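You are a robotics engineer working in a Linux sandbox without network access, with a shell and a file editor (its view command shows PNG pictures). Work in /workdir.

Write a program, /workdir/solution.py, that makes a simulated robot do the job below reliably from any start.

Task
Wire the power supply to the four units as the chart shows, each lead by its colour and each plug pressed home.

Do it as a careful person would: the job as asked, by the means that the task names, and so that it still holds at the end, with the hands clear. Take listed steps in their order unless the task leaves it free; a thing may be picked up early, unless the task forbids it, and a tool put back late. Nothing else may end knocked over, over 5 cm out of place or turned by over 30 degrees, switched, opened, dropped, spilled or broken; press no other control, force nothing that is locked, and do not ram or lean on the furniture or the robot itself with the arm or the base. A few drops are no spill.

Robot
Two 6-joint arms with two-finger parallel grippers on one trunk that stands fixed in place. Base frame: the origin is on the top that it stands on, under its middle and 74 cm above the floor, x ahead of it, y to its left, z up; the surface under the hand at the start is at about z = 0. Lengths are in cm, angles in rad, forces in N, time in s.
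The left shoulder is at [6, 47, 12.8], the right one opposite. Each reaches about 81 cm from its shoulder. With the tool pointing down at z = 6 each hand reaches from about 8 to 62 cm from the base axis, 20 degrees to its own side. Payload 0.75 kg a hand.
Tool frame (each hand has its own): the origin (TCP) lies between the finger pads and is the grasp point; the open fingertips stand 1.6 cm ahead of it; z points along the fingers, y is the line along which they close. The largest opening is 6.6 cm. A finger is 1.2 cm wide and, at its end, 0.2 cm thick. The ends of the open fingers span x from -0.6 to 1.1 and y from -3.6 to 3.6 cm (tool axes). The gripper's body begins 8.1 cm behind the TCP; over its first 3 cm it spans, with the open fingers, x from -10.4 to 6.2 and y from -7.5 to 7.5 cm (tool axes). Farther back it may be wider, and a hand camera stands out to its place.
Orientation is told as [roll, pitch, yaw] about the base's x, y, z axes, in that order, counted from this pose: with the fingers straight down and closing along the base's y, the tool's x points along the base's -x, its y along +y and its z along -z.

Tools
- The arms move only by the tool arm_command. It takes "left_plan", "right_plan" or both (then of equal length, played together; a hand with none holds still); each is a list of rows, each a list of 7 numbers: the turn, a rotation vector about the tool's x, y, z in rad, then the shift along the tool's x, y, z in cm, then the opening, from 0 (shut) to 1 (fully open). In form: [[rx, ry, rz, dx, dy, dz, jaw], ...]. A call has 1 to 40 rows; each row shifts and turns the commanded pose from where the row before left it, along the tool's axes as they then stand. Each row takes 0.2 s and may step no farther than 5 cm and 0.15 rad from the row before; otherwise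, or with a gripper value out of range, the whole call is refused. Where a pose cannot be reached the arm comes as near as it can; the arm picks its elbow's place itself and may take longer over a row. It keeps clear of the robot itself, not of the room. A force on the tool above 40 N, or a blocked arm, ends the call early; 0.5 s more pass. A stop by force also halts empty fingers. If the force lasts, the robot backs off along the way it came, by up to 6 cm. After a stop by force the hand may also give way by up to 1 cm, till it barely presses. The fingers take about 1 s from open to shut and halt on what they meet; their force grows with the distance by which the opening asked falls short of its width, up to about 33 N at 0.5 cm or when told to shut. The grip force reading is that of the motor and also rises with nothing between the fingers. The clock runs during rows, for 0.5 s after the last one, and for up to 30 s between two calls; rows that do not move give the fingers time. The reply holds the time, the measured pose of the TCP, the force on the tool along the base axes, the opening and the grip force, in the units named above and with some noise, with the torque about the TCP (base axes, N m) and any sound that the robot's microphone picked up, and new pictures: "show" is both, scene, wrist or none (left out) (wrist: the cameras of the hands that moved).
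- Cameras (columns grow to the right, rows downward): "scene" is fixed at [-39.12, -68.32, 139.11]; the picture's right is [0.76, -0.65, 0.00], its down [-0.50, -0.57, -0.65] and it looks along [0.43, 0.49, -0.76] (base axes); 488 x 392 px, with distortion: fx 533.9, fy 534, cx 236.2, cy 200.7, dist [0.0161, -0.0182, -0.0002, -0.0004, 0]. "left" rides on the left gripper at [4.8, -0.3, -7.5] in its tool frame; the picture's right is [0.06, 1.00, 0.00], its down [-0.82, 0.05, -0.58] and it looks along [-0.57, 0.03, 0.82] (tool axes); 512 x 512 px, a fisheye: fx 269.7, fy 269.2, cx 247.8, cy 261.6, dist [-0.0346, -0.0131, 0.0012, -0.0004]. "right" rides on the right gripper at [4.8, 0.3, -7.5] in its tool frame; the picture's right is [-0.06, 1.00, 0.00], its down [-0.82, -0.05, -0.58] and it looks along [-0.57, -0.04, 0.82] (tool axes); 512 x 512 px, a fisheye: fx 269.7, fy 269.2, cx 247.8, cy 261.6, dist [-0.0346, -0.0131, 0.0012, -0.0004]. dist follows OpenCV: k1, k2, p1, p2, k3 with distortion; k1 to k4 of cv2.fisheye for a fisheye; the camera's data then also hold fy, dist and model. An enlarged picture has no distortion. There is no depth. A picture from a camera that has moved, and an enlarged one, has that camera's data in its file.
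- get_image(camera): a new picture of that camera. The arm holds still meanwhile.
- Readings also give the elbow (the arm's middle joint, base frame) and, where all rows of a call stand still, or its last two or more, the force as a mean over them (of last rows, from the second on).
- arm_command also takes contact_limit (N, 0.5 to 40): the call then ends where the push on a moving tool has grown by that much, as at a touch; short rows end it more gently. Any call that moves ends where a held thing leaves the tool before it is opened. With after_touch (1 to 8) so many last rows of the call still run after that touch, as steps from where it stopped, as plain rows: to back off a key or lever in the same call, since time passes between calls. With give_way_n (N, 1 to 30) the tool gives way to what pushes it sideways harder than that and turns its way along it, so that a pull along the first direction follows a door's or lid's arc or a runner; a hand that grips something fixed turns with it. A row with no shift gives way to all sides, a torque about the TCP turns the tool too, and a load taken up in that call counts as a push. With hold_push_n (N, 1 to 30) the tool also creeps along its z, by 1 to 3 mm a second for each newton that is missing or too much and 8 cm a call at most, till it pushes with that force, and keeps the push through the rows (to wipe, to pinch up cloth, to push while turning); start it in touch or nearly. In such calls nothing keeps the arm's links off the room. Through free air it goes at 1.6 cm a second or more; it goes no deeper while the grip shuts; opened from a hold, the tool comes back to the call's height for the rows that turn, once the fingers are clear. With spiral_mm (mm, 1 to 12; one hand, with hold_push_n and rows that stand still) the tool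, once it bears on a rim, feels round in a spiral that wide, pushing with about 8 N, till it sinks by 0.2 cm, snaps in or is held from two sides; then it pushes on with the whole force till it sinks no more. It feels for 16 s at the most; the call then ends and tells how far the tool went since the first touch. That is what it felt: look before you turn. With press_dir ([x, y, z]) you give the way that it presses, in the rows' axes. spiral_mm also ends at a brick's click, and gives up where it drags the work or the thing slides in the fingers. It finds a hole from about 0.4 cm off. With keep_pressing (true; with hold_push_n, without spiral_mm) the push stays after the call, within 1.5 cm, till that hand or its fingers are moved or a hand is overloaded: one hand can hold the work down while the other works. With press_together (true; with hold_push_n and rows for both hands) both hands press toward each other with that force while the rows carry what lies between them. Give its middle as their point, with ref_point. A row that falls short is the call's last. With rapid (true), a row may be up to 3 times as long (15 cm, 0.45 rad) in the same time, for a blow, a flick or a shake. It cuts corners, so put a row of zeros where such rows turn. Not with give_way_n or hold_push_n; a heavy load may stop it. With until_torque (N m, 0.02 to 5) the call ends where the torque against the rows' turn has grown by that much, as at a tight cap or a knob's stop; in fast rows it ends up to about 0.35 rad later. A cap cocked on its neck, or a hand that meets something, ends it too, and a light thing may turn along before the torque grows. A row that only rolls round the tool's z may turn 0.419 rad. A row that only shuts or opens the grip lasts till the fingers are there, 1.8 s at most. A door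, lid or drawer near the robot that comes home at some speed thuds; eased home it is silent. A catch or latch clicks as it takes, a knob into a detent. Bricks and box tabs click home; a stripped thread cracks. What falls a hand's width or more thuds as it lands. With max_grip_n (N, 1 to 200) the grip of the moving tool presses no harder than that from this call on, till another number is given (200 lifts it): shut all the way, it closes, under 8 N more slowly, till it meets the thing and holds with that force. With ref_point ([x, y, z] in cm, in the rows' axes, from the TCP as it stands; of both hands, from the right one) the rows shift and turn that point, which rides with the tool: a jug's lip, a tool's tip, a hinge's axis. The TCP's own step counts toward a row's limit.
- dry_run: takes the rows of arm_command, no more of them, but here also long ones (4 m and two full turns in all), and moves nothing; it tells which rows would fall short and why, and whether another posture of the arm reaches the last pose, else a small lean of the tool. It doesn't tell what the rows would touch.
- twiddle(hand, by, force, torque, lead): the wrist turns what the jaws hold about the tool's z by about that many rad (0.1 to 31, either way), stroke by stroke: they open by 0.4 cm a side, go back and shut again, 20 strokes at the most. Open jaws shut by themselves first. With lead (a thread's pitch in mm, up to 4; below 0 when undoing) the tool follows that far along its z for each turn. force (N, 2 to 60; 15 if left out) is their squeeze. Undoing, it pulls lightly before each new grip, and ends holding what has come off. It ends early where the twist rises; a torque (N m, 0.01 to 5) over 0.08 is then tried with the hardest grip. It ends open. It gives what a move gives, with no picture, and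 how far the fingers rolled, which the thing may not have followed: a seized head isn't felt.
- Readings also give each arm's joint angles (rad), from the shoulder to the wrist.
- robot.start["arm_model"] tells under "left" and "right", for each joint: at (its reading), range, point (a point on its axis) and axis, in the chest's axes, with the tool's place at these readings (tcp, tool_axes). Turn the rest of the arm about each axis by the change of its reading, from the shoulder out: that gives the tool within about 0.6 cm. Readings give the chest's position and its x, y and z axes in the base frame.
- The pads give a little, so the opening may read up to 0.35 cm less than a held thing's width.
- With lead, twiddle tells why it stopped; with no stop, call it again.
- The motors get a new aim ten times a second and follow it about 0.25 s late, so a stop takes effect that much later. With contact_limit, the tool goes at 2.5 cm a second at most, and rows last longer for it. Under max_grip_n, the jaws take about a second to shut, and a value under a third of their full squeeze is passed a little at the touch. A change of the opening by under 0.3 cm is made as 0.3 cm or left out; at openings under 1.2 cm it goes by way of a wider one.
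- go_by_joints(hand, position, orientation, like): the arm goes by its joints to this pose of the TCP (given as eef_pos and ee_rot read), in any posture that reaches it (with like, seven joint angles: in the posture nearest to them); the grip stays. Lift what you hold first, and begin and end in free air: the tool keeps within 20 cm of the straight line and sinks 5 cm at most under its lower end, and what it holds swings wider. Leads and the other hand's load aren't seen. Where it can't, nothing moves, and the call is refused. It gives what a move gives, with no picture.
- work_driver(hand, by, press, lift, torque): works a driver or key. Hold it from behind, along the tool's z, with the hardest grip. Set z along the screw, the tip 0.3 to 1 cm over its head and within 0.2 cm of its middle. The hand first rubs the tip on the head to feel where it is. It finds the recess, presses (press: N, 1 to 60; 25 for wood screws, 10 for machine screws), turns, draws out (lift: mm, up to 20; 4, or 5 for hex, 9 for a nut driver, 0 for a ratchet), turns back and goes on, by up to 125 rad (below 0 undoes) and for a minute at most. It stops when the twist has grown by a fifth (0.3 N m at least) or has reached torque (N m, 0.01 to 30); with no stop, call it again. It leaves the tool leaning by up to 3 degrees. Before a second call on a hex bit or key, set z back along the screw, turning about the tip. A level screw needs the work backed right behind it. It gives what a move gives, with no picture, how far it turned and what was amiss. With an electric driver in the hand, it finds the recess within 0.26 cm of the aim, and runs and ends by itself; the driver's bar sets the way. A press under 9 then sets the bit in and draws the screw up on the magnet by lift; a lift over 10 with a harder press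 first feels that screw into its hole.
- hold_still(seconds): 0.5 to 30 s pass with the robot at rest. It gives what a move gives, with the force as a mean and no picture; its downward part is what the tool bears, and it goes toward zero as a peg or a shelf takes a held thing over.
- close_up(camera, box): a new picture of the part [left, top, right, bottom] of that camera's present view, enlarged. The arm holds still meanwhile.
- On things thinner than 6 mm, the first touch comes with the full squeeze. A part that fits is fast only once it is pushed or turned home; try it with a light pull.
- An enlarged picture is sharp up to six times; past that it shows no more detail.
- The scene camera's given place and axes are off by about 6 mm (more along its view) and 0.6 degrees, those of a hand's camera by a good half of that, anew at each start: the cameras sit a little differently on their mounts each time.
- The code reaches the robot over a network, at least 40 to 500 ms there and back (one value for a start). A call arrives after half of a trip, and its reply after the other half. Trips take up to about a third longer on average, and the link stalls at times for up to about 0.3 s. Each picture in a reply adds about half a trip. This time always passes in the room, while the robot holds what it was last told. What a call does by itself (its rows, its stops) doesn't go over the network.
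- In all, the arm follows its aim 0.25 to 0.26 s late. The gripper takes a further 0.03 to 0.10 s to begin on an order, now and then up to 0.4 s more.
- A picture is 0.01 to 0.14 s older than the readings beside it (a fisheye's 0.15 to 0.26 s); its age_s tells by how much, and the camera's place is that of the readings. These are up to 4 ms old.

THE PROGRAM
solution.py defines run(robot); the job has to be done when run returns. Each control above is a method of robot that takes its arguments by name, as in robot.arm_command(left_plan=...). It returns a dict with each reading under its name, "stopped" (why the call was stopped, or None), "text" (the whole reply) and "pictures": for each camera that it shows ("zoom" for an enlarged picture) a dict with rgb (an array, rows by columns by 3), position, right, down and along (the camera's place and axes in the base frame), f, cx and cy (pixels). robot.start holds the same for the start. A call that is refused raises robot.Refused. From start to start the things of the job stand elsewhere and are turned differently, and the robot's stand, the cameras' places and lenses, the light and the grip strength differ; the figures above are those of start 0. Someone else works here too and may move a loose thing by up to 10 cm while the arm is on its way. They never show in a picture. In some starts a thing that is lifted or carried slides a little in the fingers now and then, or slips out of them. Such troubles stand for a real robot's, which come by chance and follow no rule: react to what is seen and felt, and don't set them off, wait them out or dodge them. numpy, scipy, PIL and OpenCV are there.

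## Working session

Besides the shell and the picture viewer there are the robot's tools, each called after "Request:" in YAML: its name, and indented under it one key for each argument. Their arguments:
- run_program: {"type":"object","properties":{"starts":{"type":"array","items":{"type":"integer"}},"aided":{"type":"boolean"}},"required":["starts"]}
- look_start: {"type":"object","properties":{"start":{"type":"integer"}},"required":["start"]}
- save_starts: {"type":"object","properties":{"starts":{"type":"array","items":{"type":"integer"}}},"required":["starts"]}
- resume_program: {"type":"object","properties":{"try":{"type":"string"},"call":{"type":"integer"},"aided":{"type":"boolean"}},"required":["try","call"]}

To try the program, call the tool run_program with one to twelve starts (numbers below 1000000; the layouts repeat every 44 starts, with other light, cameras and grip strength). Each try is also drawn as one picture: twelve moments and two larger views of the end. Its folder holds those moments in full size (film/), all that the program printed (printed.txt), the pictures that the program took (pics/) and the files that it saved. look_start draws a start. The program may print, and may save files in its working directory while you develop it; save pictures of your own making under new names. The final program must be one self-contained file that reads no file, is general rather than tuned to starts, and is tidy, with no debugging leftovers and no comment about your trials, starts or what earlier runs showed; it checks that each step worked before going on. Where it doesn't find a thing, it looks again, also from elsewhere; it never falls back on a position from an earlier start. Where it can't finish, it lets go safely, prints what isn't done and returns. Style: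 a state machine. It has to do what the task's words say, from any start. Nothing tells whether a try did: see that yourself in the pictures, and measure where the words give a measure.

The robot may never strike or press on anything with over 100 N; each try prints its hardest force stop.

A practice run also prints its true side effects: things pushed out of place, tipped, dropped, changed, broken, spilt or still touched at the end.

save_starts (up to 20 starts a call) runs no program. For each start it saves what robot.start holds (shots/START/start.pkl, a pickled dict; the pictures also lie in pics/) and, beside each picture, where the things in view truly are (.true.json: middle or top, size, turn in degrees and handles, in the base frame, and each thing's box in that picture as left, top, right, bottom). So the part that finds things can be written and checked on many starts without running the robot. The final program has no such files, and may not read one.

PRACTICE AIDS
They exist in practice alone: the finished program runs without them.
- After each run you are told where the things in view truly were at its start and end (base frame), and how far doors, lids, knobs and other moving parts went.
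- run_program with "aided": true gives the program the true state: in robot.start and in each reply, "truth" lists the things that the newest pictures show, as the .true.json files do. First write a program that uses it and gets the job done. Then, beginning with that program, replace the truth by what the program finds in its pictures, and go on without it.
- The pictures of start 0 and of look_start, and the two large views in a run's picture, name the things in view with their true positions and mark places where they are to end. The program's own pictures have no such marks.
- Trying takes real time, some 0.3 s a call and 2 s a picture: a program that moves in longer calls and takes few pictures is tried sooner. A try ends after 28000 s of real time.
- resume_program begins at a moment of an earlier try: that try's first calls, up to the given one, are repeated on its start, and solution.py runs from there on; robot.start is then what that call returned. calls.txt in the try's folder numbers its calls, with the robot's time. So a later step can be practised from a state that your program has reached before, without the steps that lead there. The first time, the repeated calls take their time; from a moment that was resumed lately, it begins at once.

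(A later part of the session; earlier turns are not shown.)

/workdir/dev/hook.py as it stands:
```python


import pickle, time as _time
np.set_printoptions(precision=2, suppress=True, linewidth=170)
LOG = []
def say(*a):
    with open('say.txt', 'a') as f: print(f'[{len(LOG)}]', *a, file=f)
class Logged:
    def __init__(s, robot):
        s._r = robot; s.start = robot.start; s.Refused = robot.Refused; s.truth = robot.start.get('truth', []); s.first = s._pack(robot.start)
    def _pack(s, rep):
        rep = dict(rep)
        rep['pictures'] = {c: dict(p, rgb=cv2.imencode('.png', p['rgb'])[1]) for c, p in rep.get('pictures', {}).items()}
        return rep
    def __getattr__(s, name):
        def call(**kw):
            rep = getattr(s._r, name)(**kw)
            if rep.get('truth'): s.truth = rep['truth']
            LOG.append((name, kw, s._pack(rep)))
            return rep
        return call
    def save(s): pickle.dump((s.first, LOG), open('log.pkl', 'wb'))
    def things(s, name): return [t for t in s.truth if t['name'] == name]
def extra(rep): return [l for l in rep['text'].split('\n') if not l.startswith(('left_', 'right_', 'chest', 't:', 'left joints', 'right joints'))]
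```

```bash
cd /workdir && cat src/67_tactics.py src/70_arm.py
```

```text
# ---------------------------------------------------------------- planning for a lead

# A plug that is held this high and leans makes its cord fall to the lower side; the twin hangs free, this far aside.
HANG_HEIGHT, HANG_ASIDE, HANG_LEANS = 31.0, 7.0, rad([55, 30])
# The twin meets the table this far from the socket, and its cord then draws it in to the second distance.
TOUCHDOWN_REACH, LANDING_REACH = 21.5, 17.0
RELAY_COST, FOOT_LIFT, UNIT_OPENING, UNIT_GRIP_DEPTH = 7.0, 1.8, 6.2, 1.2
Plan = namedtuple("Plan", "cost side plug grasp socket spot lift overhang", defaults=(None, None, None, 0.0))
Delivery = namedtuple("Delivery", "cost seat touchdown twin", defaults=(None, None))
Lift = namedtuple("Lift", "cost side grip tilt")


def awkwardness(angle):
    """Grasps near this angle give the hand's camera the best view of pin and socket."""
    return ((angle - rad(48)) / rad(16)) ** 2


def hanging_length(lean):
    """From the middle of a plug that leans so far from upright down to the tip of its hanging twin."""
    return CORD_LENGTH + 2 * PIN_TIP + RELIEF_END * np.cos(lean) - 6 * (1 - np.sin(lean / 2))


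class Tactics:
    """Decides which arm takes which plug of a lead, and whether to a socket or first to a handier spot."""

    def __init__(self, room, colour, sockets, foot=None):
        self.room, self.colour, self.sockets, self.foot = room, colour, sockets, foot
        self.open = [number for number in sockets if number not in room.seated]
        self.kinematics = room.calibration.kinematics
        self.cleared, self.spots, self.landings = room.supposing(colour, []), {}, {}

    def _partner(self, number):
        return sum(self.sockets) - number

    def _crowding(self, places):
        """The cost of letting a plug lie at each of the places."""
        free = self.cleared.distance(places + BODY_RADIUS * UP)
        cost = 4 * np.clip(1 - (free - 3) / 5, 0, 1) ** 2 + 3 * np.clip(1 - self.cleared.to_cords(places) / 5, 0, 1)
        return np.where((free > 3) & self.room.on_bench(places), cost, np.inf)

    def _seatings(self, planner, number, held):
        partner = self._partner(number)
        return planner.seatings(number, held, partner if partner in planner.room.seated else None)

    def _readiness(self, room, places, headings, numbers):
        """The cost of getting a plug that lies so into one of the sockets, straight away or by way of a relay."""
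        best = np.full(len(places), 20.0)
        for planner in (Planner(room, kinematics) for kinematics in self.kinematics.values()):
            for angle in SEATING_ANGLES[2:]:
                grasping = planner.lying_costs(places, headings, angle) + awkwardness(angle)
                for number in numbers:
                    costs, R, p = self._seatings(planner, number, lying_grasp(angle)[1])
                    if self._partner(number) in room.seated:
                        costs = costs + carrying_cost(room.socket(self._partner(number)), places[:, None],
                                                      -level(headings)[:, None], p, cord_side(R))
                    best = np.minimum(best, grasping + costs.min(axis=-1))
            for angle in rad([90, -90]):
                best = np.minimum(best, planner.lying_costs(places, headings, angle) + RELAY_COST)
        return best

    # ------------------------------------------------------------ straight to a socket

    def _landings(self, number):
        """The best places and headings for the twin while the first plug goes into that socket, and their costs.

        They keep the cord stretched, as a slack loop topples and drags the twin along."""
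        bearings = np.arange(36) * np.pi / 18
        places, outer = (self.room.socket(number) * [1, 1, 0] + reach * level(bearings)
                         for reach in (LANDING_REACH, TOUCHDOWN_REACH))
        costs = self._crowding(places) + 0.4 * np.minimum(self._crowding(outer), 8)
        free = np.isfinite(costs)
        skews = rad([-40, -20, 0, 20, 40])
        ready = self._readiness(self.room.supposing(self.colour, [], number), np.repeat(places[free], 5, axis=0),
                                (bearings[free, None] + skews).ravel(), [self._partner(number)])
        costs[free] += 0.6 * ready.reshape(-1, 5).mean(axis=1)
        best = np.argsort(costs)[:12]
        return places[best], bearings[best], costs[best]

    def _touchdowns(self, planner, held, places, bearings):
        """For each landing, the cost, axes and place of the best tool pose at which the twin meets the table there."""
        skews, leans = (grid.ravel() for grid in np.meshgrid(rad([-70, -35, 0, 35, 70]), HANG_LEANS))
        yaws = (bearings[:, None] + skews).ravel()
        R = np.array([tool_axes(yaw, lean - grasp_angle(held)) for yaw, lean in zip(yaws, itertools.cycle(leans))])
        tips = places + (TOUCHDOWN_REACH - LANDING_REACH) * level(bearings)
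        p = (tips[:, None] + hanging_length(leans)[:, None] * UP).reshape(-1, 3) - HANG_ASIDE * level(yaws) \
            - R @ held.centre
        costs = 0.3 * sum(planner.cost(R, at, room=2.0) for at in (p, p * [1, 1, 0] + HANG_HEIGHT * UP))
        costs = costs.reshape(len(places), -1) + 0.6 * skews ** 2 + 0.6 * (leans.max() - leans)
        best = costs.argmin(axis=1) + len(skews) * np.arange(len(places))
        return costs.min(axis=1), R[best], p[best]

    def delivery(self, side, tool, held, number):
        """The best tool pose for seating the held plug and, if its twin hangs from it, for letting that down."""
        planner = Planner(self.cleared, self.kinematics[side])
        costs, R, p = self._seatings(planner, number, held)
        if len(self.open) == 1:
            costs += carrying_cost(self.room.socket(self._partner(number)), tool.p, cord_side(tool.R), p, cord_side(R))
        if len(self.open) == 1 or np.isinf(costs.min()):
            return Delivery(costs.min(), Pose(R[costs.argmin()], p[costs.argmin()]))
        if number not in self.landings:
            self.landings[number] = self._landings(number)
        places, bearings, landing_costs = self.landings[number]
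        hanging_costs, hanging_R, hanging_p = self._touchdowns(planner, held, places, bearings)
        swings = planner.kinematics.solve(R, p)[0][:, None] - planner.kinematics.solve(hanging_R, hanging_p)[0]
        total = costs[:, None] + landing_costs + hanging_costs + 0.1 * np.abs(swings).max(axis=2) ** 3 \
            + winding_cost(wrapped(bearings - heading_of(cord_side(R))[:, None]))
        k, j = np.unravel_index(np.argmin(total), total.shape)
        return Delivery(total[k, j], Pose(R[k], p[k]), Pose(hanging_R[j], hanging_p[j]),
                        Plug(places[j] + BODY_RADIUS * UP, level(bearings[j])))

    def _grasps(self, plugs, angles):
        for side, plug in itertools.product(SIDES, plugs):
            for grasp in Planner(self.room, self.kinematics[side]).grasps(plug, angles):
                yield side, plug, grasp

    def direct_plans(self):
        plans, grasps = [], list(self._grasps(self.room.loose[self.colour], SEATING_ANGLES))
        for (side, plug, grasp), number in itertools.product(grasps, self.open):
            delivery = self.delivery(side, grasp.pose, plug.moved(grasp.pose.inverse()), number)
            plans.append(Plan(grasp.cost + awkwardness(grasp.angle) + delivery.cost, side, plug, grasp, number))
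        return [plan for plan in plans if np.isfinite(plan.cost)]

    # ------------------------------------------------------------ to another spot on the table

    def _spots(self, plug):
        """Places and headings within the cord's easy reach, and the cost of laying the plug down so.

        A cord that runs round a foot is drawn out till it is too short for that."""
        twin = self.room.twin(self.colour, plug) or plug
        reaches = [12.0, 15.0, 18.0, 20.0] if self.foot is None else [18.0, 21.0, 24.0]
        grid = np.meshgrid(np.arange(24) * np.pi / 12, reaches, rad([-75, -50, -25, 0, 25, 50, 75]))
        bearings, reach, skews = (values.ravel() for values in grid)
        places, headings = twin.at(RELIEF_END) * [1, 1, 0] + reach[:, None] * level(bearings), bearings + skews
        costs = self._crowding(places) + 0.04 * norm(places - plug.centre, axis=1) + 0.5 * np.abs(skews) \
            + 0.3 * angle_between(level(headings), plug.axis) + 0.15 * np.abs(reach - 18)
        if self.foot is not None:
            detour = norm(twin.at(RELIEF_END) - self.foot) \
                + norm(places + RELIEF_END * level(headings) - self.foot, axis=1) - CORD_LENGTH
            costs += np.where(detour > -2, 1.5 * np.clip(2 - detour, 0, None), np.inf)
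        best = np.argsort(costs)[:min(300, np.isfinite(costs).sum())]
        places, headings, costs = places[best], headings[best], costs[best]
        return places, headings, costs + (self.foot is None) * self._readiness(self.cleared, places, headings, self.open)

    def resting_place(self, side, plug, angle, overhang=0.0):
        """The cost of the best spot for a plug that is grasped at that angle, so far behind it, and the plug there."""
        if plug not in self.spots:
            self.spots[plug] = self._spots(plug)
        places, headings, costs = self.spots[plug]
        planner = Planner(self.cleared, self.kinematics[side])
        costs = costs + planner.lying_costs(places - overhang * level(headings), headings, angle)
        if not np.isfinite(costs).any():
            return np.inf, None
        k = np.argmin(costs)
        return costs[k], Plug(places[k] + BODY_RADIUS * UP, level(headings[k]))

    def relay_plans(self):
        plans = []
        for side, plug, grasp in self._grasps(self.room.loose[self.colour], CARRYING_ANGLES):
            cost, spot = self.resting_place(side, plug, grasp.angle)
            plans += [] if spot is None else [Plan(grasp.cost + cost, side, plug, grasp, spot=spot)]
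        return plans

    def tugging_plans(self, plug, run, sure):
        """Plans for moving the plug by its cord, which runs so from it; sure tells which of these points are."""
        plans = []
        for k in np.flatnonzero(sure[1:10]) + 1:
            piece, overhang = Plug(run[k], run[k - 1] - run[k + 1]), k - RELIEF_END
            for side, _, grasp in self._grasps([piece], CARRYING_ANGLES[1:]):
                cost, spot = self.resting_place(side, plug, grasp.angle, overhang)
                if spot is not None:
                    plans.append(Plan(grasp.cost + cost + 0.4 * k, side, plug, grasp, spot=spot, overhang=overhang))
        return plans

    # ------------------------------------------------------------ out from behind a foot

    def _lifts(self):
        """Holds on a unit that tilt the foot off the table: a front foot about the rear ones, a rear foot sideways."""
        base = self.room.calibration.base()
        x, y, _ = base.local(self.foot)
        column = np.sign(x) * COLUMNS[-1]
        place, hinge = ([-column, -7.9], [x, -y, 0]) if y < 0 else ([column, -2.1], [-x, y, 0])
        lever = np.array([x, y, 0]) - hinge
        R = turn(np.cross(lever, UP) * FOOT_LIFT / (lever @ lever))
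        tilt = Pose(R, hinge - R @ hinge)
        for side, yaw, pitch in itertools.product(SIDES, rad([90, -90]), rad([-40, -20, 0, 20, 40])):
            R = tool_axes(yaw, pitch)
            grip = Pose(R, np.r_[place, TOP - UNIT_GRIP_DEPTH / 2] - (FINGERTIP - UNIT_GRIP_DEPTH / 2) * R[:, 2])
            poses = stacked([(base @ grip).shifted(height * UP) for height in (2.5, APPROACH)])
            cost = Planner(self.room, self.kinematics[side]).cost(*poses, UNIT_OPENING, self.room.cords()).sum()
            if np.isfinite(cost):
                yield Lift(cost + 2 * pitch ** 2, side, grip, tilt)

    def freeing_plans(self):
        """Plans in which one hand tilts the base while the other draws the lead out."""
        plans, lifts = [], sorted(self._lifts(), key=lambda lift: lift.cost)
        for lift in itertools.chain(*([lift for lift in lifts if lift.side == side][:2] for side in SIDES)):
            room = self.room.beside(self.kinematics[lift.side], self.room.calibration.base() @ lift.grip)
            plans += [plan._replace(cost=plan.cost + lift.cost, lift=lift)
                      for plan in Tactics(room, self.colour, self.sockets, self.foot).relay_plans()
                      if plan.side != lift.side]
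        return plans


# ---------------------------------------------------------------- moving an arm

class Setback(Exception):
    """A step did not come off as planned."""


def reading_of(reply, side):
    R = Rotation.from_euler("xyz", reply[side + "_ee_rot"]).as_matrix() @ FINGERS_DOWN
    return Pose(R, reply[side + "_eef_pos"])


def row_between(start, end, jaw):
    step = start.inverse() @ end
    return [float(value) for value in (*rotvec_of(step.R), *step.p, jaw)]


class Arm:
    """Moves one arm to true poses. aim is the commanded pose, which the soft joints trail."""

    def __init__(self, cell, side):
        self.cell, self.side = cell, side
        self.kinematics = cell.calibration.kinematics[side]
        self.aim, self.aim_is_sure = self.reading(), True
        self.jaw = min(1.0, self.opening() / FULL_OPENING)
        self.held = None

    @property
    def other(self):
        return self.cell.arms[SIDES[1 - SIDES.index(self.side)]]

    @property
    def planner(self):
        return Planner(self.cell.room.beside(self.other.kinematics, self.other.tool()), self.kinematics)

    def reading(self):
        return reading_of(self.cell.reply, self.side)

    def joints(self):
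        return np.array(self.cell.reply[self.side + "_joint angles"])[JOINTS]

    def opening(self):
        return self.cell.reply[self.side + "_opening"]

    def push(self):
        """The upward force on the tool, friction included."""
        return self.cell.reply[self.side + "_contact_force"][2]

    def tool(self):
        return self.cell.calibration.tool(self.side, self.reading(), self.joints())

    def plug(self):
        return self.held.moved(self.tool())

    def _aim_for(self, pose):
        q = self.kinematics.solve(pose.R, pose.p)[0] - self.cell.calibration.offsets(self.side)
        return self.kinematics.forward(q)[0]

    def _command(self, rows, **options):
        self.cell.reply = self.cell.robot.arm_command(**{self.side + "_plan": rows}, **options)
        self.jaw = rows[-1][6]
        if self.cell.reply["stopped"] or "out of reach" in self.cell.reply["text"]:
            self.aim, self.aim_is_sure = self.reading(), False
            raise Setback(f"the {self.side} arm was stopped")

    def _follow(self, aims, opening=None, stride=4.0, rest=0):
        """Commands the aims in turn, in rows of at most stride that ease in and out."""
        jaw = self.jaw if opening is None else opening / FULL_OPENING
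        aims = [self.aim] + aims
        offsets = np.array([a.offset_to(b) for a, b in zip(aims, aims[1:])])
        lengths = np.maximum(norm(offsets[:, :3], axis=1) / stride, norm(offsets[:, 3:], axis=1) / 0.14) + 1e-6
        marks = np.r_[0, np.cumsum(lengths)]
        pace = np.ones(int(marks[-1]) + 1) if marks[-1] < 2 else np.r_[0.5, np.ones(int(marks[-1])), 0.5]
        steps = [self.aim]
        for mark in np.cumsum(pace) / pace.sum() * marks[-1]:
            k = min(np.searchsorted(marks, mark) - 1, len(lengths) - 1)
            steps.append(aims[k].nudged(offsets[k] * (mark - marks[k]) / lengths[k]))
        steps += [steps[-1]] * rest
        for first in range(0, len(steps) - 1, 40):
            part = steps[first:first + 41]
            self.aim = part[-1]
            self._command([row_between(a, b, jaw) for a, b in zip(part, part[1:])])

    def nudge(self, shift, spin=(0, 0, 0), opening=None, stride=1.0):
        """Shifts and turns the commanded pose (base axes)."""
        self._follow([self.aim.nudged(np.r_[shift, spin])], opening, stride)

    def steer(self, pose, gain=1.0, stride=1.5):
        """Moves the commanded pose by what the tool still lacks of pose."""
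        offset = gain * self.tool().offset_to(pose)
        self.nudge(offset[:3], offset[3:], stride=stride)

    def glide(self, pose, opening=None, stride=3.0, rest=0):
        """Goes straight to pose, without regard to the room."""
        self._follow([self._aim_for(pose)], opening, stride, rest)

    def travel(self, pose, opening=None, stride=4.0, rest=0, **limits):
        """Goes to pose by a free way."""
        self._regain_aim()
        width = self.opening() if opening is None else max(opening, self.opening())
        way = self.planner.route(self.tool(), pose, width, self.held, **limits)
        if way is None:
            raise Setback(f"the {self.side} arm has no free way")
        self._follow([self._aim_for(step) for step in way], opening, stride, rest)
        if norm(self.tool().p - pose.p) > 4:
            raise Setback(f"the {self.side} arm fell short")

    def grip(self, opening):
        self._command([[0.0] * 6 + [opening / FULL_OPENING]])

    def holds(self, thinnest=0.1, thickest=FULL_OPENING):
        return self.jaw == 0 and thinnest < self.opening() < thickest

    def holds_plug(self):
        return self.holds(0.95, 1.35)

    def reckoning(self, view):
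        """Takes places as the view shows them to where the arm's own readings put them."""
        return self.tool() @ self.cell.calibration.mount(self.side) @ view.pose.inverse()

    def relax(self):
        """Takes the commanded pose back to where the tool is, so that it no longer presses."""
        if not self.aim_is_sure:
            try:
                self._command([[0.0] * 3 + (-0.15 * UP @ self.tool().R).tolist() + [self.jaw]] * 4, contact_limit=0.5)
            except Setback:
                return
        self._follow([self.reading()], stride=0.5)

    def lean(self, more, offset):
        """Presses down by so many newtons more while the commanded pose also moves by offset."""
        step = offset + self.kinematics.give(self.joints(), -more * UP)
        self.nudge(step[:3], step[3:], stride=0.5)

    def bear_down(self, over, force, lowest):
        """Presses down with that force, kept plumb over that pose, unless the tool sinks to the height lowest."""
        for _ in range(5):
            lacking = force - self.push()
            if self.tool().p[2] < lowest or lacking < 2.0:
                return
            self.lean(min(lacking, 6.5), 0.8 * self.tool().offset_to(over) * [1, 1, 0, 1, 1, 1])

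    def _regain_aim(self):
        """Names the commanded pose outright where a stop has reset it or the wrist has flipped over."""
        read = self.reading()
        q = self.kinematics.solve(read.R, read.p)[0]
        if self.aim_is_sure and np.abs(q - self.joints()).max() < 0.5:
            return
        try:
            self.cell.reply = self.cell.robot.go_by_joints(
                hand=self.side, position=read.p.tolist(), like=np.insert(q, 2, 0.0).tolist(),
                orientation=Rotation.from_matrix(read.R @ FINGERS_DOWN).as_euler("xyz").tolist())
            self.aim, self.aim_is_sure = read, True
        except self.cell.robot.Refused:
            pass
```

```bash
cd /workdir && cat src/75_cell.py src/50_kinematics.py src/10_geometry.py
```

```text
# ---------------------------------------------------------------- the robot and what it sees

class Cell:
    """The two arms, their cameras, the running calibration and the room."""

    def __init__(self, robot):
        self.robot, self.reply = robot, robot.start
        start = robot.start
        chest = Pose(Rotation.from_matrix(np.array(start["chest axes"]).T).as_matrix(), start["chest position"])
        kinematics = {side: Kinematics(start["arm_model"][side], chest) for side in SIDES}
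        mounts = {side: reading_of(start, side).inverse() @ View(start["pictures"][side]).pose for side in SIDES}
        self.calibration = Calibration(kinematics, mounts)
        self.room = Room(self.calibration)
        self.arms = {side: Arm(self, side) for side in SIDES}
        self.finder = BaseFinder()

    def _hand_view(self, arm, picture, light=None):
        mount = self.calibration.mount(arm.side)
        view = View(picture, mount, arm.opening(), light)
        view.pose = arm.tool() @ mount
        return view

    def first_picture(self, arm):
        return self._hand_view(arm, self.robot.start["pictures"][arm.side])

    def picture(self, arm):
        return self._hand_view(arm, self.robot.get_image(camera=arm.side)["pictures"][arm.side])

    def look(self, arm):
        """A new picture from the arm's camera, placed by the base where that shows in it."""
        view = self.picture(arm)
        view.marks = self._sight_base(arm, view)
        if not view.marks and self._marks_due(view) >= 12 and self._seek_base(view, 13.0, 30):
            view.marks = self._sight_base(arm, view)
        return view

    def _marks_due(self, view):
        marks = self.calibration.base()(np.c_[self.finder.marks[:, :2], np.full(len(self.finder.marks), TOP)])
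        distance = norm(marks - view.pose.p, axis=1)
        return np.sum(view.shows(marks) & (distance < 36) & (view.pose.p[2] - TOP > 0.3 * distance))

    def _sight_base(self, arm, view):
        """Corrects the calibration and the view's pose by the base's print; returns how many marks agree."""
        calibration, read, q = self.calibration, arm.reading(), arm.joints()
        expected, _, cov = calibration.expect(arm.side, read, q)
        spread = 2 * np.sqrt(np.diag(cov)) + np.r_[[0.2] * 3, rad([0.5] * 3)]
        unsure = spread[3:].max() > rad(2.5)
        camera, marks, cov = self.finder.locate(view, expected, spread, reach=4.0 if unsure else 1.5,
                                                yaws=rad([-6, -3, 0, 3, 6] if unsure else [0]),
                                                tilts=rad([-3, 0, 3] if unsure else [0]))
        if len(marks) < (7 if unsure else 4):
            return 0
        if not calibration.observe(arm.side, read, q, camera, cov):
            if len(marks) < 8:
                return 0
            calibration.place_base(calibration.base(), 1.5)
            if not calibration.observe(arm.side, read, q, camera, cov):
                return 0
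        view.pose = calibration.base() @ camera
        return len(marks)

    def find_base(self, arm, view):
        """Searches the whole bench ahead of the robot for the base, whose units face the robot."""
        self.calibration.place_base(Pose(turn(UP * rad(-90)), [32.0, 5.0, 0.0]), 25.0)
        return self._seek_base(view, 25.0, 24) and self._sight_base(arm, view) > 0

    def _seek_base(self, view, reach, swing):
        """Searches the view for the base within reach and swing (degrees) of where it was thought to be."""
        prior = self.calibration.base().inverse() @ view.pose
        camera, marks, _ = self.finder.locate(view, prior, np.r_[[2.0] * 3, rad([4] * 3)], reach, enough=12,
                                              yaws=rad(np.arange(-swing, swing + 1, 3)), tilts=rad([-3, 0, 3]))
        if len(marks) < 10:
            return False
        base = view.pose @ camera.inverse()
        self.calibration.place_base(Pose(base.R, base(UP * TOP)), 3.0)
        return True

    def close_up(self, arm, view, point, radius):
        """An enlarged picture of what lies within radius of point; the arm has not moved since view."""
        half = np.clip(view.focal[0] * radius / norm(point - view.pose.p), 42, 110)
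        middle = np.clip(view.pixels(point), half, view.size - 1 - half)
        box = [int(value) for value in (*(middle - half), *(middle + half))]
        zoom = self._hand_view(arm, self.robot.close_up(camera=arm.side, box=box)["pictures"]["zoom"], view.light)
        zoom.pose, zoom.marks = view.pose, view.marks
        return zoom

    def viewpoints(self, arm, target, distance, **options):
        return arm.planner.viewpoints(arm.tool(), target, distance, self.calibration.mount(arm.side), **options)

    def visit(self, arm, viewpoints):
        """Looks from the cheapest of the viewpoints that the arm has a free way to; None if there is none."""
        for _, pose in sorted(viewpoints, key=lambda pair: pair[0])[:4]:
            if arm.planner.route(arm.tool(), pose, FULL_OPENING) is not None:
                arm.travel(pose, FULL_OPENING)
                return self.look(arm)
        return None

    def look_round(self, arm, target, distance, count=2):
        """Views of target along different lines of sight."""
        views = []
        for _ in range(count):
            view = self.visit(arm, self.viewpoints(arm, target, distance, taken=[target - v.pose.p for v in views]))
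            if view is not None:
                views.append(view)
        return views


# ---------------------------------------------------------------- arm kinematics

JOINTS = [0, 1, 3, 4, 5, 6]
JOINT_YIELD = np.array([15.0, 3.4, 3.4, 13.0, 11.0, 100.0]) * 1e-5  # rad per N cm


class Kinematics:
    """Six joints: waist, shoulder, elbow and a wrist whose three axes meet."""

    def __init__(self, model, chest):
        self.at = np.array(model["at"])[JOINTS]
        self.low, self.high = np.array(model["range"])[JOINTS].T
        self.points = chest(np.array(model["point"])[JOINTS])
        self.axes = unit(np.array(model["axis"])[JOINTS] @ chest.R.T)
        self.tool = chest @ Pose(Rotation.from_matrix(np.array(model["tool_axes"]).T).as_matrix(), model["tcp"])
        self.shoulder, elbow, wrist = self.points[[1, 2, 4]]
        self.upper, self.fore = norm(elbow - self.shoulder), norm(wrist - elbow)
        self.hand = norm(self.tool.p - wrist)
        self.sense = np.sign(self.axes[0, 2])
        self.zero = np.zeros(6)
        self.zero = wrapped(self.at - self.solve(self.tool.R, self.tool.p)[0])

    def forward(self, q):
        """The tool's pose, and the joints' points and axes."""
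        chain, points, axes = Pose(), [], []
        for angle, point, axis in zip(q - self.at, self.points, self.axes):
            points.append(chain(point))
            axes.append(chain.R @ axis)
            R = turn(axis * angle)
            chain = chain @ Pose(R, point - R @ point)
        return chain @ self.tool, np.array(points), np.array(axes)

    def give(self, q, force):
        """The shift and turn by which the commanded pose has to lead the tool for it to press with that force."""
        tool, points, axes = self.forward(q)
        jacobian = np.c_[np.cross(axes, tool.p - points), axes].T
        return jacobian @ (JOINT_YIELD * (force @ jacobian[:3]))

    def solve(self, R, p):
        """Joint angles, elbow, wrist and the reach to spare for tool poses (any number at once)."""
        z = R[..., 2]
        wrist = p - self.hand * z
        d = wrist - self.shoulder
        heading, span = np.arctan2(d[..., 1], d[..., 0]), norm(d, axis=-1)
        rise = np.arcsin(d[..., 2] / span) + np.arccos(
            np.clip((self.upper ** 2 + span ** 2 - self.fore ** 2) / (2 * self.upper * span), -1, 1))
        out = level(heading)
        side = np.cross(UP, out)
        elbow = self.shoulder + self.upper * (np.cos(rise)[..., None] * out + np.sin(rise)[..., None] * UP)
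        fore = unit(wrist - elbow)
        dip = np.arctan2(-fore[..., 2], np.sum(fore * out, axis=-1))
        hinge = unit(np.cross(fore, z))
        roll = np.arctan2(np.sum(np.cross(side, hinge) * fore, axis=-1), np.sum(side * hinge, axis=-1))
        y = R[..., 1]
        spin = np.arctan2(np.sum(np.cross(hinge, y) * z, axis=-1), np.sum(hinge * y, axis=-1))
        q = np.stack([self.sense * heading, -rise, dip + rise, self.sense * roll, angle_between(fore, z),
                      self.sense * spin], axis=-1)
        return wrapped(q + self.zero), elbow, wrist, self.upper + self.fore - span
"""Wires the power supply to the four units as the chart shows. Lengths are in cm, angles in rad."""
import copy
import itertools
from collections import Counter, namedtuple
from enum import Enum, auto

import cv2
import numpy as np
from PIL import Image, ImageDraw, ImageFont
from scipy import ndimage
from scipy.linalg import block_diag
from scipy.optimize import least_squares
from scipy.spatial.distance import cdist
from scipy.spatial.transform import Rotation

# ---------------------------------------------------------------- geometry

UP = np.array([0.0, 0.0, 1.0])
FINGERS_DOWN = np.diag([-1.0, 1.0, -1.0])
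rad = np.radians
norm = np.linalg.norm


def unit(v):
    v = np.asarray(v, float)
    return v / (norm(v, axis=-1, keepdims=True) + 1e-12)


def turn(rotvec):
    return Rotation.from_rotvec(np.array(rotvec, float)).as_matrix()


def rotvec_of(R):
    return Rotation.from_matrix(R).as_rotvec()


def turns_about(axis, angles):
    return Rotation.from_rotvec(np.multiply.outer(angles, axis)).as_matrix()


def level(heading):
    """The horizontal direction with that heading."""
    return np.stack([np.cos(heading), np.sin(heading), 0 * heading], axis=-1)


def heading_of(v):
    return np.arctan2(v[..., 1], v[..., 0])


def wrapped(angle):
    return (angle + np.pi) % (2 * np.pi) - np.pi


def angle_between(a, b):
    return np.arccos(np.clip(np.sum(unit(a) * unit(b), axis=-1), -1, 1))


def turn_onto(a, b):
    """The smallest rotation that takes direction a to direction b."""
    return turn(unit(np.cross(a, b)) * angle_between(a, b))


def across(axis):
    """Two unit vectors square to axis and to each other."""
    u = unit(np.cross(axis, UP if abs(axis[2]) < 0.9 else [1.0, 0.0, 0.0]))
    return u, np.cross(axis, u)


def tool_axes(yaw, pitch=0.0):
    """Tool axes turned by yaw; a positive pitch points the fingers toward the camera's side."""
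    return turn(UP * yaw) @ turn([0, pitch, 0]) @ FINGERS_DOWN


class Pose:
    """A rigid transform: axes as the columns of R, origin at p."""

    def __init__(self, R=np.eye(3), p=(0, 0, 0)):
        self.R, self.p = np.array(R, float), np.array(p, float)

    def __matmul__(self, other):
        return Pose(self.R @ other.R, self.R @ other.p + self.p)

    def __call__(self, points):
        return np.asarray(points, float) @ self.R.T + self.p

    def local(self, points):
        return (np.asarray(points, float) - self.p) @ self.R

    def inverse(self):
        return Pose(self.R.T, -self.R.T @ self.p)

    def shifted(self, shift):
        return Pose(self.R, self.p + shift)

    def nudged(self, x):
        """Shifted by x[:3] and turned about its own origin by x[3:], both in outer axes."""
        return Pose(turn(x[3:]) @ self.R, self.p + x[:3])

    def offset_to(self, other):
        return np.r_[other.p - self.p, rotvec_of(other.R @ self.R.T)]
```

```bash
cd /workdir && for s in 6 10; do grep -E "step|--|plan" runs/024_start$s/say.txt | cut -c1-200 | tail -n 22; echo; done
```

```text
[75]    step [27.37 -6.31 29.37] cord [-0.43  0.27  0.86] TRUE [27.4, -6.1, 29.5] y-121 t33 [26.0, -1.6, 7.2] y-10 t9 [[23.5, -2.0, 22.3]]
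[77]    step [28.6  -6.92 29.36] cord [-0.44  0.27  0.86] TRUE [28.6, -6.7, 29.4] y-121 t32 [24.1, -2.3, 6.8] y-1 t3 [[23.6, -3.0, 22.2]]
[79]    step [28.6  -6.92 29.36] cord [-0.44  0.27  0.86] TRUE [28.6, -6.7, 29.4] y-121 t32 [26.2, -1.5, 6.9] y-5 t6 [[24.4, -2.6, 22.1]]
[81]    step [28.6  -6.92 29.36] cord [-0.44  0.27  0.86] TRUE [28.6, -6.7, 29.4] y-121 t32 [24.9, -2.3, 6.8] y-2 t4 [[23.9, -3.0, 22.1]]
[81]    --
[83]    step [28.85 -6.63 27.24] cord [-0.43  0.27  0.86] TRUE [28.9, -6.4, 27.3] y-120 t32 [25.3, -1.8, 4.6] y-3 t4 [[24.3, -2.6, 20.0]]
[85]    step [28.79 -6.76 25.33] cord [-0.43  0.28  0.86] TRUE [28.8, -6.5, 25.4] y-121 t32 [25.7, -2.0, 2.7] y-3 t5 [[24.4, -2.7, 18.0]]
[87]    step [28.93 -6.62 23.94] cord [-0.43  0.28  0.86] TRUE [29.0, -6.4, 24.0] y-121 t32 [25.5, -1.8, 2.3] y-4 t8 [[23.9, -2.3, 17.3]]
[87]    --
[89]    step [29.8  -5.75 23.79] cord [-0.44  0.27  0.86] TRUE [29.9, -5.5, 23.9] y-120 t33 [25.7, -1.6, 2.3] y-8 t9 [[24.5, -1.6, 17.3]]
[91]    step [31.77 -4.28 22.56] cord [-0.44  0.27  0.86] TRUE [31.8, -4.0, 22.7] y-121 t33 [25.9, -1.2, 2.2] y-13 t17 [[25.6, 0.0, 16.8]]
[93]    step [33.35 -3.03 21.7 ] cord [-0.44  0.27  0.86] TRUE [33.5, -2.7, 21.8] y-120 t33 [26.4, -0.8, 2.1] y-29 t25 [[27.1, 1.5, 16.3]]
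[93]    --
[95]    step [31.88 -5.63 21.69] cord [-0.43  0.29  0.85] TRUE [31.9, -5.4, 21.6] y-121 t33 [26.2, -1.1, 2.2] y-32 t16 [[25.8, -0.3, 16.5]]
[97]    step [32.73 -1.15 22.14] cord [-0.35  0.22  0.91] TRUE [32.8, -0.9, 22.2] y-131 t26 [30.7, 3.6, 2.3] y-38 t15 [[28.7, 4.4, 16.7]]
[99]    step [34.38  3.26 22.14] cord [-0.21  0.15  0.97] TRUE [34.5, 3.5, 22.0] y-143 t17 [32.6, 5.6, 2.2] y-47 t20 [[31.6, 8.2, 16.6]]
[101]    step [36.68  7.02 22.5 ] cord [-0.07  0.06  1.  ] TRUE [36.9, 7.3, 22.3] y-157 t8 [35.9, 5.8, 2.2] y-56 t22 [[35.5, 10.3, 16.4]]
[103]    step [38.22  8.78 20.04] cord [-0.01  0.02  1.  ] TRUE [38.3, 9.0, 19.9] y-161 t5 [35.5, 5.9, 2.0] y-72 t35 [[37.0, 12.1, 14.8]]
[105]    step [38.75  9.35 15.32] cord [-0.01  0.02  1.  ] TRUE [38.9, 9.6, 15.3] y-162 t4 [35.4, 5.8, 1.8] y-94 t42 [[37.7, 13.3, 12.0]]
[107]    step [39.18  9.82 10.67] cord [-0.01  0.01  1.  ] TRUE [39.3, 10.0, 10.7] y-162 t4 [34.7, 5.9, 2.0] y-139 t44 [[38.8, 13.8, 9.4]]
[109]    step [39.2   9.92  9.1 ] cord [-0.    0.02  1.  ] TRUE [39.3, 10.1, 9.1] y-162 t4 [34.4, 6.0, 2.1] y-160 t45 [[39.2, 13.8, 8.4]]
[109]    --

[80]    step [29.24 -9.17 30.1 ] cord [-0.82 -0.08  0.57] TRUE [29.2, -9.4, 30.1] y-86 t56 [22.3, -6.2, 6.0] y52 t7 [[22.4, -9.1, 21.3]]
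[80]    --
[82]    step [29.48 -8.75 27.94] cord [-0.81 -0.07  0.58] TRUE [29.4, -9.0, 28.0] y-86 t56 [20.8, -7.2, 4.0] y55 t4 [[22.0, -9.3, 19.3]]
[84]    step [29.45 -8.77 26.55] cord [-0.81 -0.06  0.58] TRUE [29.4, -9.0, 26.6] y-86 t55 [20.9, -9.0, 2.4] y59 t1 [[22.1, -10.0, 17.9]]
[84]    --
[86]    step [30.64 -7.95 26.41] cord [-0.82 -0.07  0.57] TRUE [30.6, -8.2, 26.5] y-86 t56 [23.3, -7.5, 2.3] y56 t2 [[23.6, -9.0, 17.7]]
[88]    step [32.37 -6.4  25.15] cord [-0.82 -0.07  0.57] TRUE [32.3, -6.6, 25.2] y-86 t56 [23.6, -7.1, 2.3] y55 t3 [[24.3, -8.1, 17.4]]
[90]    step [33.87 -5.16 24.29] cord [-0.82 -0.07  0.57] TRUE [33.8, -5.4, 24.3] y-86 t56 [23.7, -7.0, 2.3] y54 t6 [[25.1, -7.3, 17.1]]
[90]    --
[92]    step [32.32 -7.35 25.57] cord [-0.81 -0.07  0.58] TRUE [32.3, -7.6, 25.5] y-86 t56 [23.7, -7.2, 2.3] y54 t1 [[24.5, -8.7, 17.5]]
[94]    step [ 29.96 -10.85  28.38] cord [-0.81 -0.07  0.58] TRUE [29.9, -11.1, 28.4] y-86 t56 [23.4, -11.5, 3.9] y58 t4 [[23.4, -12.2, 19.4]]
[96]    step [30.19 -8.43 28.06] cord [-0.74 -0.02  0.68] TRUE [30.1, -8.7, 28.1] y-97 t48 [23.0, -6.1, 4.5] y49 t4 [[23.3, -8.1, 19.9]]
[98]    step [30.91 -5.95 27.61] cord [-0.62  0.04  0.78] TRUE [30.9, -6.2, 27.6] y-110 t39 [25.2, -0.2, 5.1] y35 t9 [[24.7, -3.6, 20.1]]
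[100]    step [31.85 -3.84 27.72] cord [-0.45  0.06  0.89] TRUE [31.8, -4.1, 27.7] y-124 t28 [29.4, -0.2, 5.4] y21 t9 [[27.3, -1.6, 20.6]]
[102]    step [33.35 -2.17 28.3 ] cord [-0.26  0.06  0.96] TRUE [33.4, -2.4, 28.2] y-137 t16 [33.4, 1.8, 6.7] y-1 t11 [[30.4, 1.0, 21.7]]
[104]    step [35.4  -0.97 29.3 ] cord [-0.05  0.01  1.  ] TRUE [35.4, -1.3, 29.3] y-148 t4 [36.3, 4.3, 8.3] y-17 t8 [[33.7, 3.0, 23.3]]
[106]    step [36.41  0.26 26.02] cord [-0.01 -0.01  1.  ] TRUE [36.4, -0.1, 26.0] y-150 t1 [35.2, 5.3, 5.1] y-16 t4 [[33.9, 4.1, 20.2]]
[108]    step [37.44  1.38 21.23] cord [-0.01 -0.01  1.  ] TRUE [37.4, 1.1, 21.2] y-150 t1 [35.3, 4.9, 3.2] y-28 t18 [[34.0, 5.9, 17.2]]
[110]    step [38.22  2.59 16.5 ] cord [-0.01 -0.01  1.  ] TRUE [38.2, 2.3, 16.4] y-150 t1 [35.4, 5.7, 2.9] y-54 t37 [[34.8, 8.5, 14.9]]
[112]    step [38.78  3.65 11.17] cord [0. 0. 1.] TRUE [38.7, 3.3, 11.1] y-150 t2 [35.3, 6.2, 2.4] y-82 t58 [[35.9, 10.3, 11.8]]
[114]    step [39.03  3.96  9.92] cord [-0.  0.  1.] TRUE [39.0, 3.6, 9.9] y-150 t2 [35.2, 6.1, 2.1] y-91 t66 [[36.4, 10.6, 10.8]]
[114]    --
```

```bash
cd /workdir && dev/brief.sh 022_start13 200 | head -40; cat dev/brief.sh dev/span.sh; cat build.sh
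```

```text
[41] plan right 90 cost 9.0 red [ 34.35 -13.8 0.66] [ 19.02 -18.02 0.64] LIFT left [ 9.9 -2.44 4.94]
[69] !! SETBACK pick the red plug keeps moving away []
[82] plan right -105 cost 9.5 red [ 34.38 -13.74 0.61] [ 19.05 -17.95 0.64] LIFT left [ 9.9 -2.44 4.94]
[110] !! SETBACK pick the red plug keeps moving away []
[123] plan right 90 cost 9.1 red [ 34.4 -13.66 0.72] [ 19.08 -17.92 0.64] LIFT left [ 9.9 -2.44 4.94]
[151] !! SETBACK pick the red plug keeps moving away []
[164] !! SETBACK check_cord the red cord is caught behind a foot of the base []
[174] !! SETBACK check_cord the red cord is caught behind a foot of the base []
[184] !! SETBACK check_cord the red cord is caught behind a foot of the base []
[188] plan right 52 cost 7.0 green [ 30.75 -21.67 0.58] D 
[203] landing [ 39.87 -20.13 0.64] ax[-0.17 -0.98 0. ] s0.00
[204] landed TRUE [42.8, -3.0, 10.2] y75 t3 [42.0, -16.4, 1.4] y154 t58
[228] == regrip green t=376 wall=959
[264] !! SETBACK check_cord the red cord is caught behind a foot of the base []
[274] !! SETBACK check_cord the red cord is caught behind a foot of the base []
[278] plan right 52 cost 3.9 green [ 42. -16.6 1.23] BRUSH 
[287] !! SETBACK pick the green plug lies too close to something []
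[292] !! SETBACK recover the right arm was stopped ['right : row 2 (row 2: joint 5 at its end (1 is at the shoulder); short by 1.7 cm and 0.0 rad)']
[297] !! SETBACK recover the right arm was stopped ['right : row 1 (row 1: joint 5 at its end (1 is at the shoulder); short by 0.6 cm and 0.0 rad)']
[302] !! SETBACK recover the right arm was stopped ['right : row 2 (row 2: joint 5 at its end (1 is at the shoulder); short by 0.9 cm and 0.0 rad)']
[307] !! SETBACK recover the right arm was stopped ['right : row 1 (row 1: joint 5 at its end (1 is at the shoulder); short by 0.6 cm and 0.0 rad)']
[312] !! SETBACK recover the right arm was stopped ['right : row 2 (row 2: joint 5 at its end (1 is at the shoulder); short by 1.7 cm and 0.0 rad)']
[317] !! SETBACK recover the right arm was stopped ['right : row 1 (row 1: joint 5 at its end (1 is at the shoulder); short by 0.4 cm and 0.0 rad)']
[322] !! SETBACK recover the right arm was stopped ['right : row 2 (row 2: joint 5 at its end (1 is at the shoulder); short by 1.0 cm and 0.0 rad)']
[327] !! SETBACK recover the right arm was stopped ['right : row 2 (row 2: joint 5 at its end (1 is at the shoulder); short by 1.4 cm and 0.0 rad)']
[332] !! SETBACK recover the right arm was stopped ['right : row 2 (row 2: joint 5 at its end (1 is at the shoulder); short by 1.9 cm and 0.0 rad)']
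[337] !! SETBACK recover the right arm was stopped ['right : row 1 (row 1: joint 5 at its end (1 is at the shoulder); short by 0.4 cm and 0.0 rad)']
[342] plan right 52 cost 4.1 green [ 42.07 -16.54 1.1 ] BRUSH 
[351] !! SETBACK pick the green plug lies too close to something []
[358] plan right 64 cost 4.5 green [ 40.07 -17.35 0.96] BRUSH 
[401] plan left 58 cost 9.3 yellow [32.57 32.62 0.6 ] HEATER 
[416] landing [17.51 3.53 0.64] ax[-0.94 0.34 0. ] s0.00
[417] landed TRUE [33.4, -2.0, 9.2] y-31 t3 [20.0, 0.1, 1.3] y56 t61
[440] == regrip yellow t=660 wall=1872
[471] plan left 52 cost 3.7 yellow [20.12 -0.26 1.13] C 
[516] plan left 52 cost 5.3 blue [43.03 35.81 0.68] PUMP 
[531] landing [44.18 32.15 0.64] ax[0.5 0.87 0. ] s0.00
[532] landed TRUE [35.4, 17.7, 9.5] y111 t2 [43.0, 22.4, 1.8] y146 t43
[566] plan left 52 cost 4.6 blue [43.19 21.99 1.75] B 
[611] !! SETBACK check_cord the red cord is caught behind a foot of the base []
#!/bin/bash
# brief trace of a run
grep -E "plan (left|right)|SETBACK|landing|landed|== regrip|== verify|Error|Trace|raised|base (up|down)|snaps|snag" /workdir/runs/$1/say.txt | sed -e "s/'stops so far[^']*',\? \?//" -e "s/snaps.*wall/wall/" -e 's/  */ /g' -e 's/hand out of reach, approached as far as the arm can//' -e 's/(the readings are from after the stop); the commanded pose is now the//' -e 's/landed \[([^)]*)\]/landed/' | cut -c1-${2:-150}
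#!/bin/bash
# span.sh RUN first last [width]
awk -v a=$2 -v b=$3 '{n=substr($1,2,length($1)-2)+0; if (n>=a && n<=b) print}' /workdir/runs/$1/say.txt | sed -e "s/'stops so far[^']*',\? \?//" -e 's/  */ /g' | cut -c1-${4:-210}
#!/bin/bash
# build.sh [python lines]  -> traced dev build;  build.sh final -> clean build
cd /workdir
if [ "$1" = final ]; then cat src/*.py > solution.py; else cat src/*.py dev/hook.py dev/trace.py > solution.py; for l in "$@"; do echo "$l" >> solution.py; done; fi
python -m pyflakes solution.py 2>/dev/null | head; python -c "import ast;ast.parse(open('solution.py').read())"
```

```bash
cd /workdir && cat dev/trace.py 2>/dev/null | head -120; ls dev; cat dev/x_land.py
```

```text
# dev tracing
STOP = dict(seated=99, state=None, calls=10**9)
class Halt(BaseException): pass
def _wrap(cls, name, after=None, before=None):
    f = getattr(cls, name)
    def g(self, *a, **k):
        if before: before(self, *a, **k)
        r = f(self, *a, **k)
        if after: after(self, r, *a, **k)
        return r
    setattr(cls, name, g)
def P(pl): return f'{pl.centre} ax{pl.axis} s{pl.score:.2f}'
def tr(job, colour=None):
    c = colour or job.colour
    return 'TRUE ' + ' '.join(f"{t['centre']} y{t['yaw']:.0f} t{t['tilt']}" for t in job.cell.robot.things(f'{c} plug')) if job.cell.robot.truth else ''
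def snapshot(job, name):
    robot = job.cell.robot; reply = job.cell.reply
    job.cell.robot = None; job.cell.reply = {k: v for k, v in reply.items() if k != 'pictures'}
    keep = dict(calls=len(LOG) + OFFSET[0], state=name, x=job.calibration.x.copy(), cov=job.calibration.cov.copy(), wiring=job.wiring, colour=job.colour,
                chart=None if job.room.chart is None else (job.room.chart.R, job.room.chart.p), seated=dict(job.room.seated),
                loose={c: [(p.centre, p.axis, p.score) for p in v] for c, v in job.room.loose.items()}, hints=copy.deepcopy(job.hints), unchecked=list(job.unchecked), unhooked=set(job.unhooked), confirmed=set(job.confirmed), side=job.arm and job.arm.side,
                aims={s: (a.aim.R, a.aim.p, a.aim_is_sure, a.jaw) for s, a in job.cell.arms.items()})
    job.cell.robot, job.cell.reply = robot, reply
    SNAPS.append(keep)
SNAPS = []; OFFSET = [0]; T0 = _time.time()
def _state(name):
    def before(job):
        say(f"== {name} {job.colour} t={job.cell.reply['t']:.0f} wall={_time.time()-T0:.0f}")
        if name == 'choose_lead': snapshot(job, name)
        if name == STOP['state'] or name == 'choose_lead' and len(job.confirmed) >= STOP['seated'] or len(LOG) > STOP['calls']: raise Halt
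    f = getattr(Job, name)
    def g(job):
        before(job)
        try: return f(job)
        except Exception as e:
            say('!! SETBACK', name, e, extra(job.cell.reply)); raise
    setattr(Job, name, g)
for _s in State: _state(_s.name.lower())
_wrap(Job, 'calibrate', lambda j, r: say('cal', np.degrees(j.calibration.x[:6]), j.calibration.x[6:9], np.degrees(j.calibration.x[12:18]), j.calibration.x[18:21], j.calibration.x[24:], [round(j.calibration.doubt(s), 2) for s in SIDES]))
_wrap(Job, 'read_chart', lambda j, r: say('chart', j.room.chart.p, j.wiring))
_wrap(Cell, 'look', lambda c, v, arm: say('look', arm.side, 'marks', v.marks, 'tool', arm.tool().p, 'resid', (arm.reckoning(v)(c.room.socket(5)) - c.room.socket(5))))
_wrap(Job, '_note_plugs', lambda j, r, views: [say('  note', c, [P(p) for p in j.room.loose[c]], len(r[c]), tr(j, c)) for c in HUES if j.room.loose[c] or c == j.colour])
def show_plan(j, r):
    p = j.plan
    if r in (State.PICK, State.PINCH_CORD): say('plan', p.side, round(np.degrees(p.grasp.angle)), f'cost {p.cost:.1f}', j.colour, p.plug.centre, p.spot.centre if p.socket is None else SOCKET_NAMES[p.socket], f'overhang {p.overhang:.1f}' if p.overhang else '', f'LIFT {p.lift.side} {p.lift.grip.p}' if p.lift else '')
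for _n in ('make_plan', 'plan_tug', 'check_cord'): _wrap(Job, _n, show_plan)
_wrap(CordTracer, 'trace', lambda t, r, *a: say('  traced', ''.join(map(str, r[1])), 'under', np.all(np.abs(t.base.local(r[0])) < BLOCKS[1, 1], axis=-1).sum(), 'foot', max(round(cv2.pointPolygonTest(r[0][:, None, :2].astype(np.float32), f[:2].tolist(), True), 1) for f in t.base(FEET))))
def peek(j, label):
    if j.cell.robot.truth:
        j.cell.robot.get_image(camera='scene'); say('  ', label, [(t['centre'], t['yaw'], t['tilt']) for t in j.cell.robot.things('machine base')], tr(j))
_wrap(Job, 'raise_base', lambda j, r: (say('  raised', j.arm.other.tool().p - j.hold_on_base.p, j.cell.reply[j.arm.other.side + '_contact_force'], j.arm.other.opening()), peek(j, 'base up')), lambda j: peek(j, 'base before'))
_wrap(Job, 'lower_base', lambda j, r: peek(j, 'base down'))
_wrap(Job, '_sight_loose', lambda j, r, *a, **k: say('  loose', P(r), 'inhand', j.arm.tool().local(r.centre), 'F', j.arm.push(), tr(j)))
_wrap(Job, 'pick', lambda j, r: say('  picked', j.arm.opening(), P(j.arm.held)))
_wrap(Job, '_take_sight', lambda j, r: say('  held', P(j.arm.held), f'change {r:.2f}', 'world', P(j.arm.plug()), 'tip', j.arm.plug().tip - j.mouth, tr(j)))
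_wrap(Job, '_sight_seated', lambda j, r, v: say('  seated', SOCKET_NAMES[j.number], r and f'{P(r)} gap {r.at(BODY_FRONT)[2] - TOP:.2f}', f'dist {norm(v.pose.p - j.room.socket(j.number)):.0f}', tr(j)))
_wrap(Job, 'carry', lambda j, r: j.room.loose[j.colour] and (say('  landing', P(j.room.loose[j.colour][0])), peek(j, 'landed')))
CUR = {}
_wrap(Job, '_peck', lambda j, r, s: (say(f'  pecked {s[2] - r:.2f}'), CUR.clear()), lambda j, s: CUR.update(socket=s))
_wrap(Job, 'press', lambda j, r: CUR.clear(), lambda j: CUR.update(socket=j.mouth))
_wrap(Job, 'recover', None, lambda j: CUR.clear())
_wrap(Arm, 'bear_down', None, lambda a, o, f, l: say('   bear', f, o.p))
_wrap(Arm, 'nudge', lambda a, r, sh, *x, **k: CUR and say('    nudge', np.array(sh, float), 'tip', a.plug().tip - CUR['socket'], 'F', np.array(a.cell.reply[a.side + '_contact_force']), a.opening()))
_wrap(Arm, 'relax', lambda a, r: say('    relax', extra(a.cell.reply), a.tool().p, np.array(a.cell.reply[a.side + '_contact_force'])))
_wrap(Arm, 'grip', lambda a, r, o: say('    grip', o, a.opening(), a.tool().p))

def restore(robot, folder, calls):
    first, _ = pickle.load(open(f'/workdir/runs/{folder}/log.pkl', 'rb'))
    snap = [s for s in pickle.load(open(f'/workdir/runs/{folder}/snaps.pkl', 'rb')) if s['calls'] == calls][0]
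    first['pictures'] = {c: dict(p, rgb=cv2.imdecode(p['rgb'], 1)) for c, p in first['pictures'].items()}
    robot.first = robot._pack(first); robot.start = first; job = Job(robot); OFFSET[0] = calls
    job.cell.reply = robot.hold_still(seconds=.5)
    job.calibration.x, job.calibration.cov, job.wiring, job.hints = snap['x'], snap['cov'], snap['wiring'], snap['hints']
    job.room.chart = Pose(*snap['chart']); job.room.seated.update(snap['seated'])
    for c, v in snap['loose'].items(): job.room.loose[c] = [Plug(*p) for p in v]
    for s, (R, p, sure, jaw) in snap['aims'].items():
        a = job.cell.arms[s]; a.aim, a.aim_is_sure, a.jaw = Pose(R, p), sure, jaw
    job.arm = job.cell.arms[snap['side']]; job.base_found = job.surveyed = True; job.calibrated = set(SIDES)
    job.unchecked, job.confirmed = snap.get('unchecked', []), snap.get('confirmed', set())
    job.unhooked = snap.get('unhooked', set())
    job.find_base = lambda: State.CHOOSE_LEAD
    return job
RESUME = None
def run(robot):
    robot = Logged(robot)
    try: (restore(robot, *RESUME) if RESUME else Job(robot)).run()
    except Halt: pass
    except Exception:
        import traceback; say(traceback.format_exc()); raise
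    finally:
        robot.save(); pickle.dump(SNAPS, open('snaps.pkl', 'wb')); say('snaps', [(s['calls'], len(s['seated'])) for s in SNAPS], f'wall {_time.time()-T0:.0f}')
brief.sh
common.py
e1.py
e10.py
e11.py
e2.py
e3.py
e4.py
e5.py
e6.py
e7.py
e8.py
e9.py
edit.py
geo.py
hook.py
landings.py
layouts.py
lib0.py
load.py
pics.py
rows.py
span.sh
t_base.py
t_cal.py
t_chart.py
t_col.py
t_cord.py
t_dim.py
t_edge.py
t_feas.py
t_fing.py
t_give.py
t_held.py
t_hook.py
t_map.py
t_plug.py
t_seek.py
t_shape.py
t_sharp.py
t_slack.py
t_stiff.py
t_tac.py
t_x.py
trace.py
x_foot.py
x_land.py
# experiment: peek during carry
_cmd = Arm._command; PEEK = []
def _split(arm, rows, **o):
    if not PEEK: return _cmd(arm, rows, **o)
    for i in range(0, len(rows), 2):
        _cmd(arm, rows[i:i + 2], **o); j = PEEK[0]; j.cell.robot.get_image(camera='scene')
        say('   step', arm.plug().centre, 'cord', -arm.plug().axis, tr(j), [t['centre'] for t in j.cell.robot.things(j.colour + ' lead')])
    say('   --')
Arm._command = _split
_carry = Job.carry
def carry(j):
    PEEK.append(j); _carry(j); raise Halt
Job.carry = carry
_choose = Job.choose_lead
def choose(j):
    r = _choose(j); x = round(j.cell.robot.start['left_eef_pos'][0], 2); b = j.calibration.base().p
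    for (bx, by), c in FIRST.items():
        if abs(b[0] - bx) < .9 and abs(b[1] - by) < .9: j.colour = c
    j.unhooked = set(HUES)
    return r
Job.choose_lead = choose
FIRST = {(33.2, 20.0): 'green', (33.9, 13.8): 'green', (37.1, 12.5): 'blue', (38.7, 7.4): 'blue'}
```

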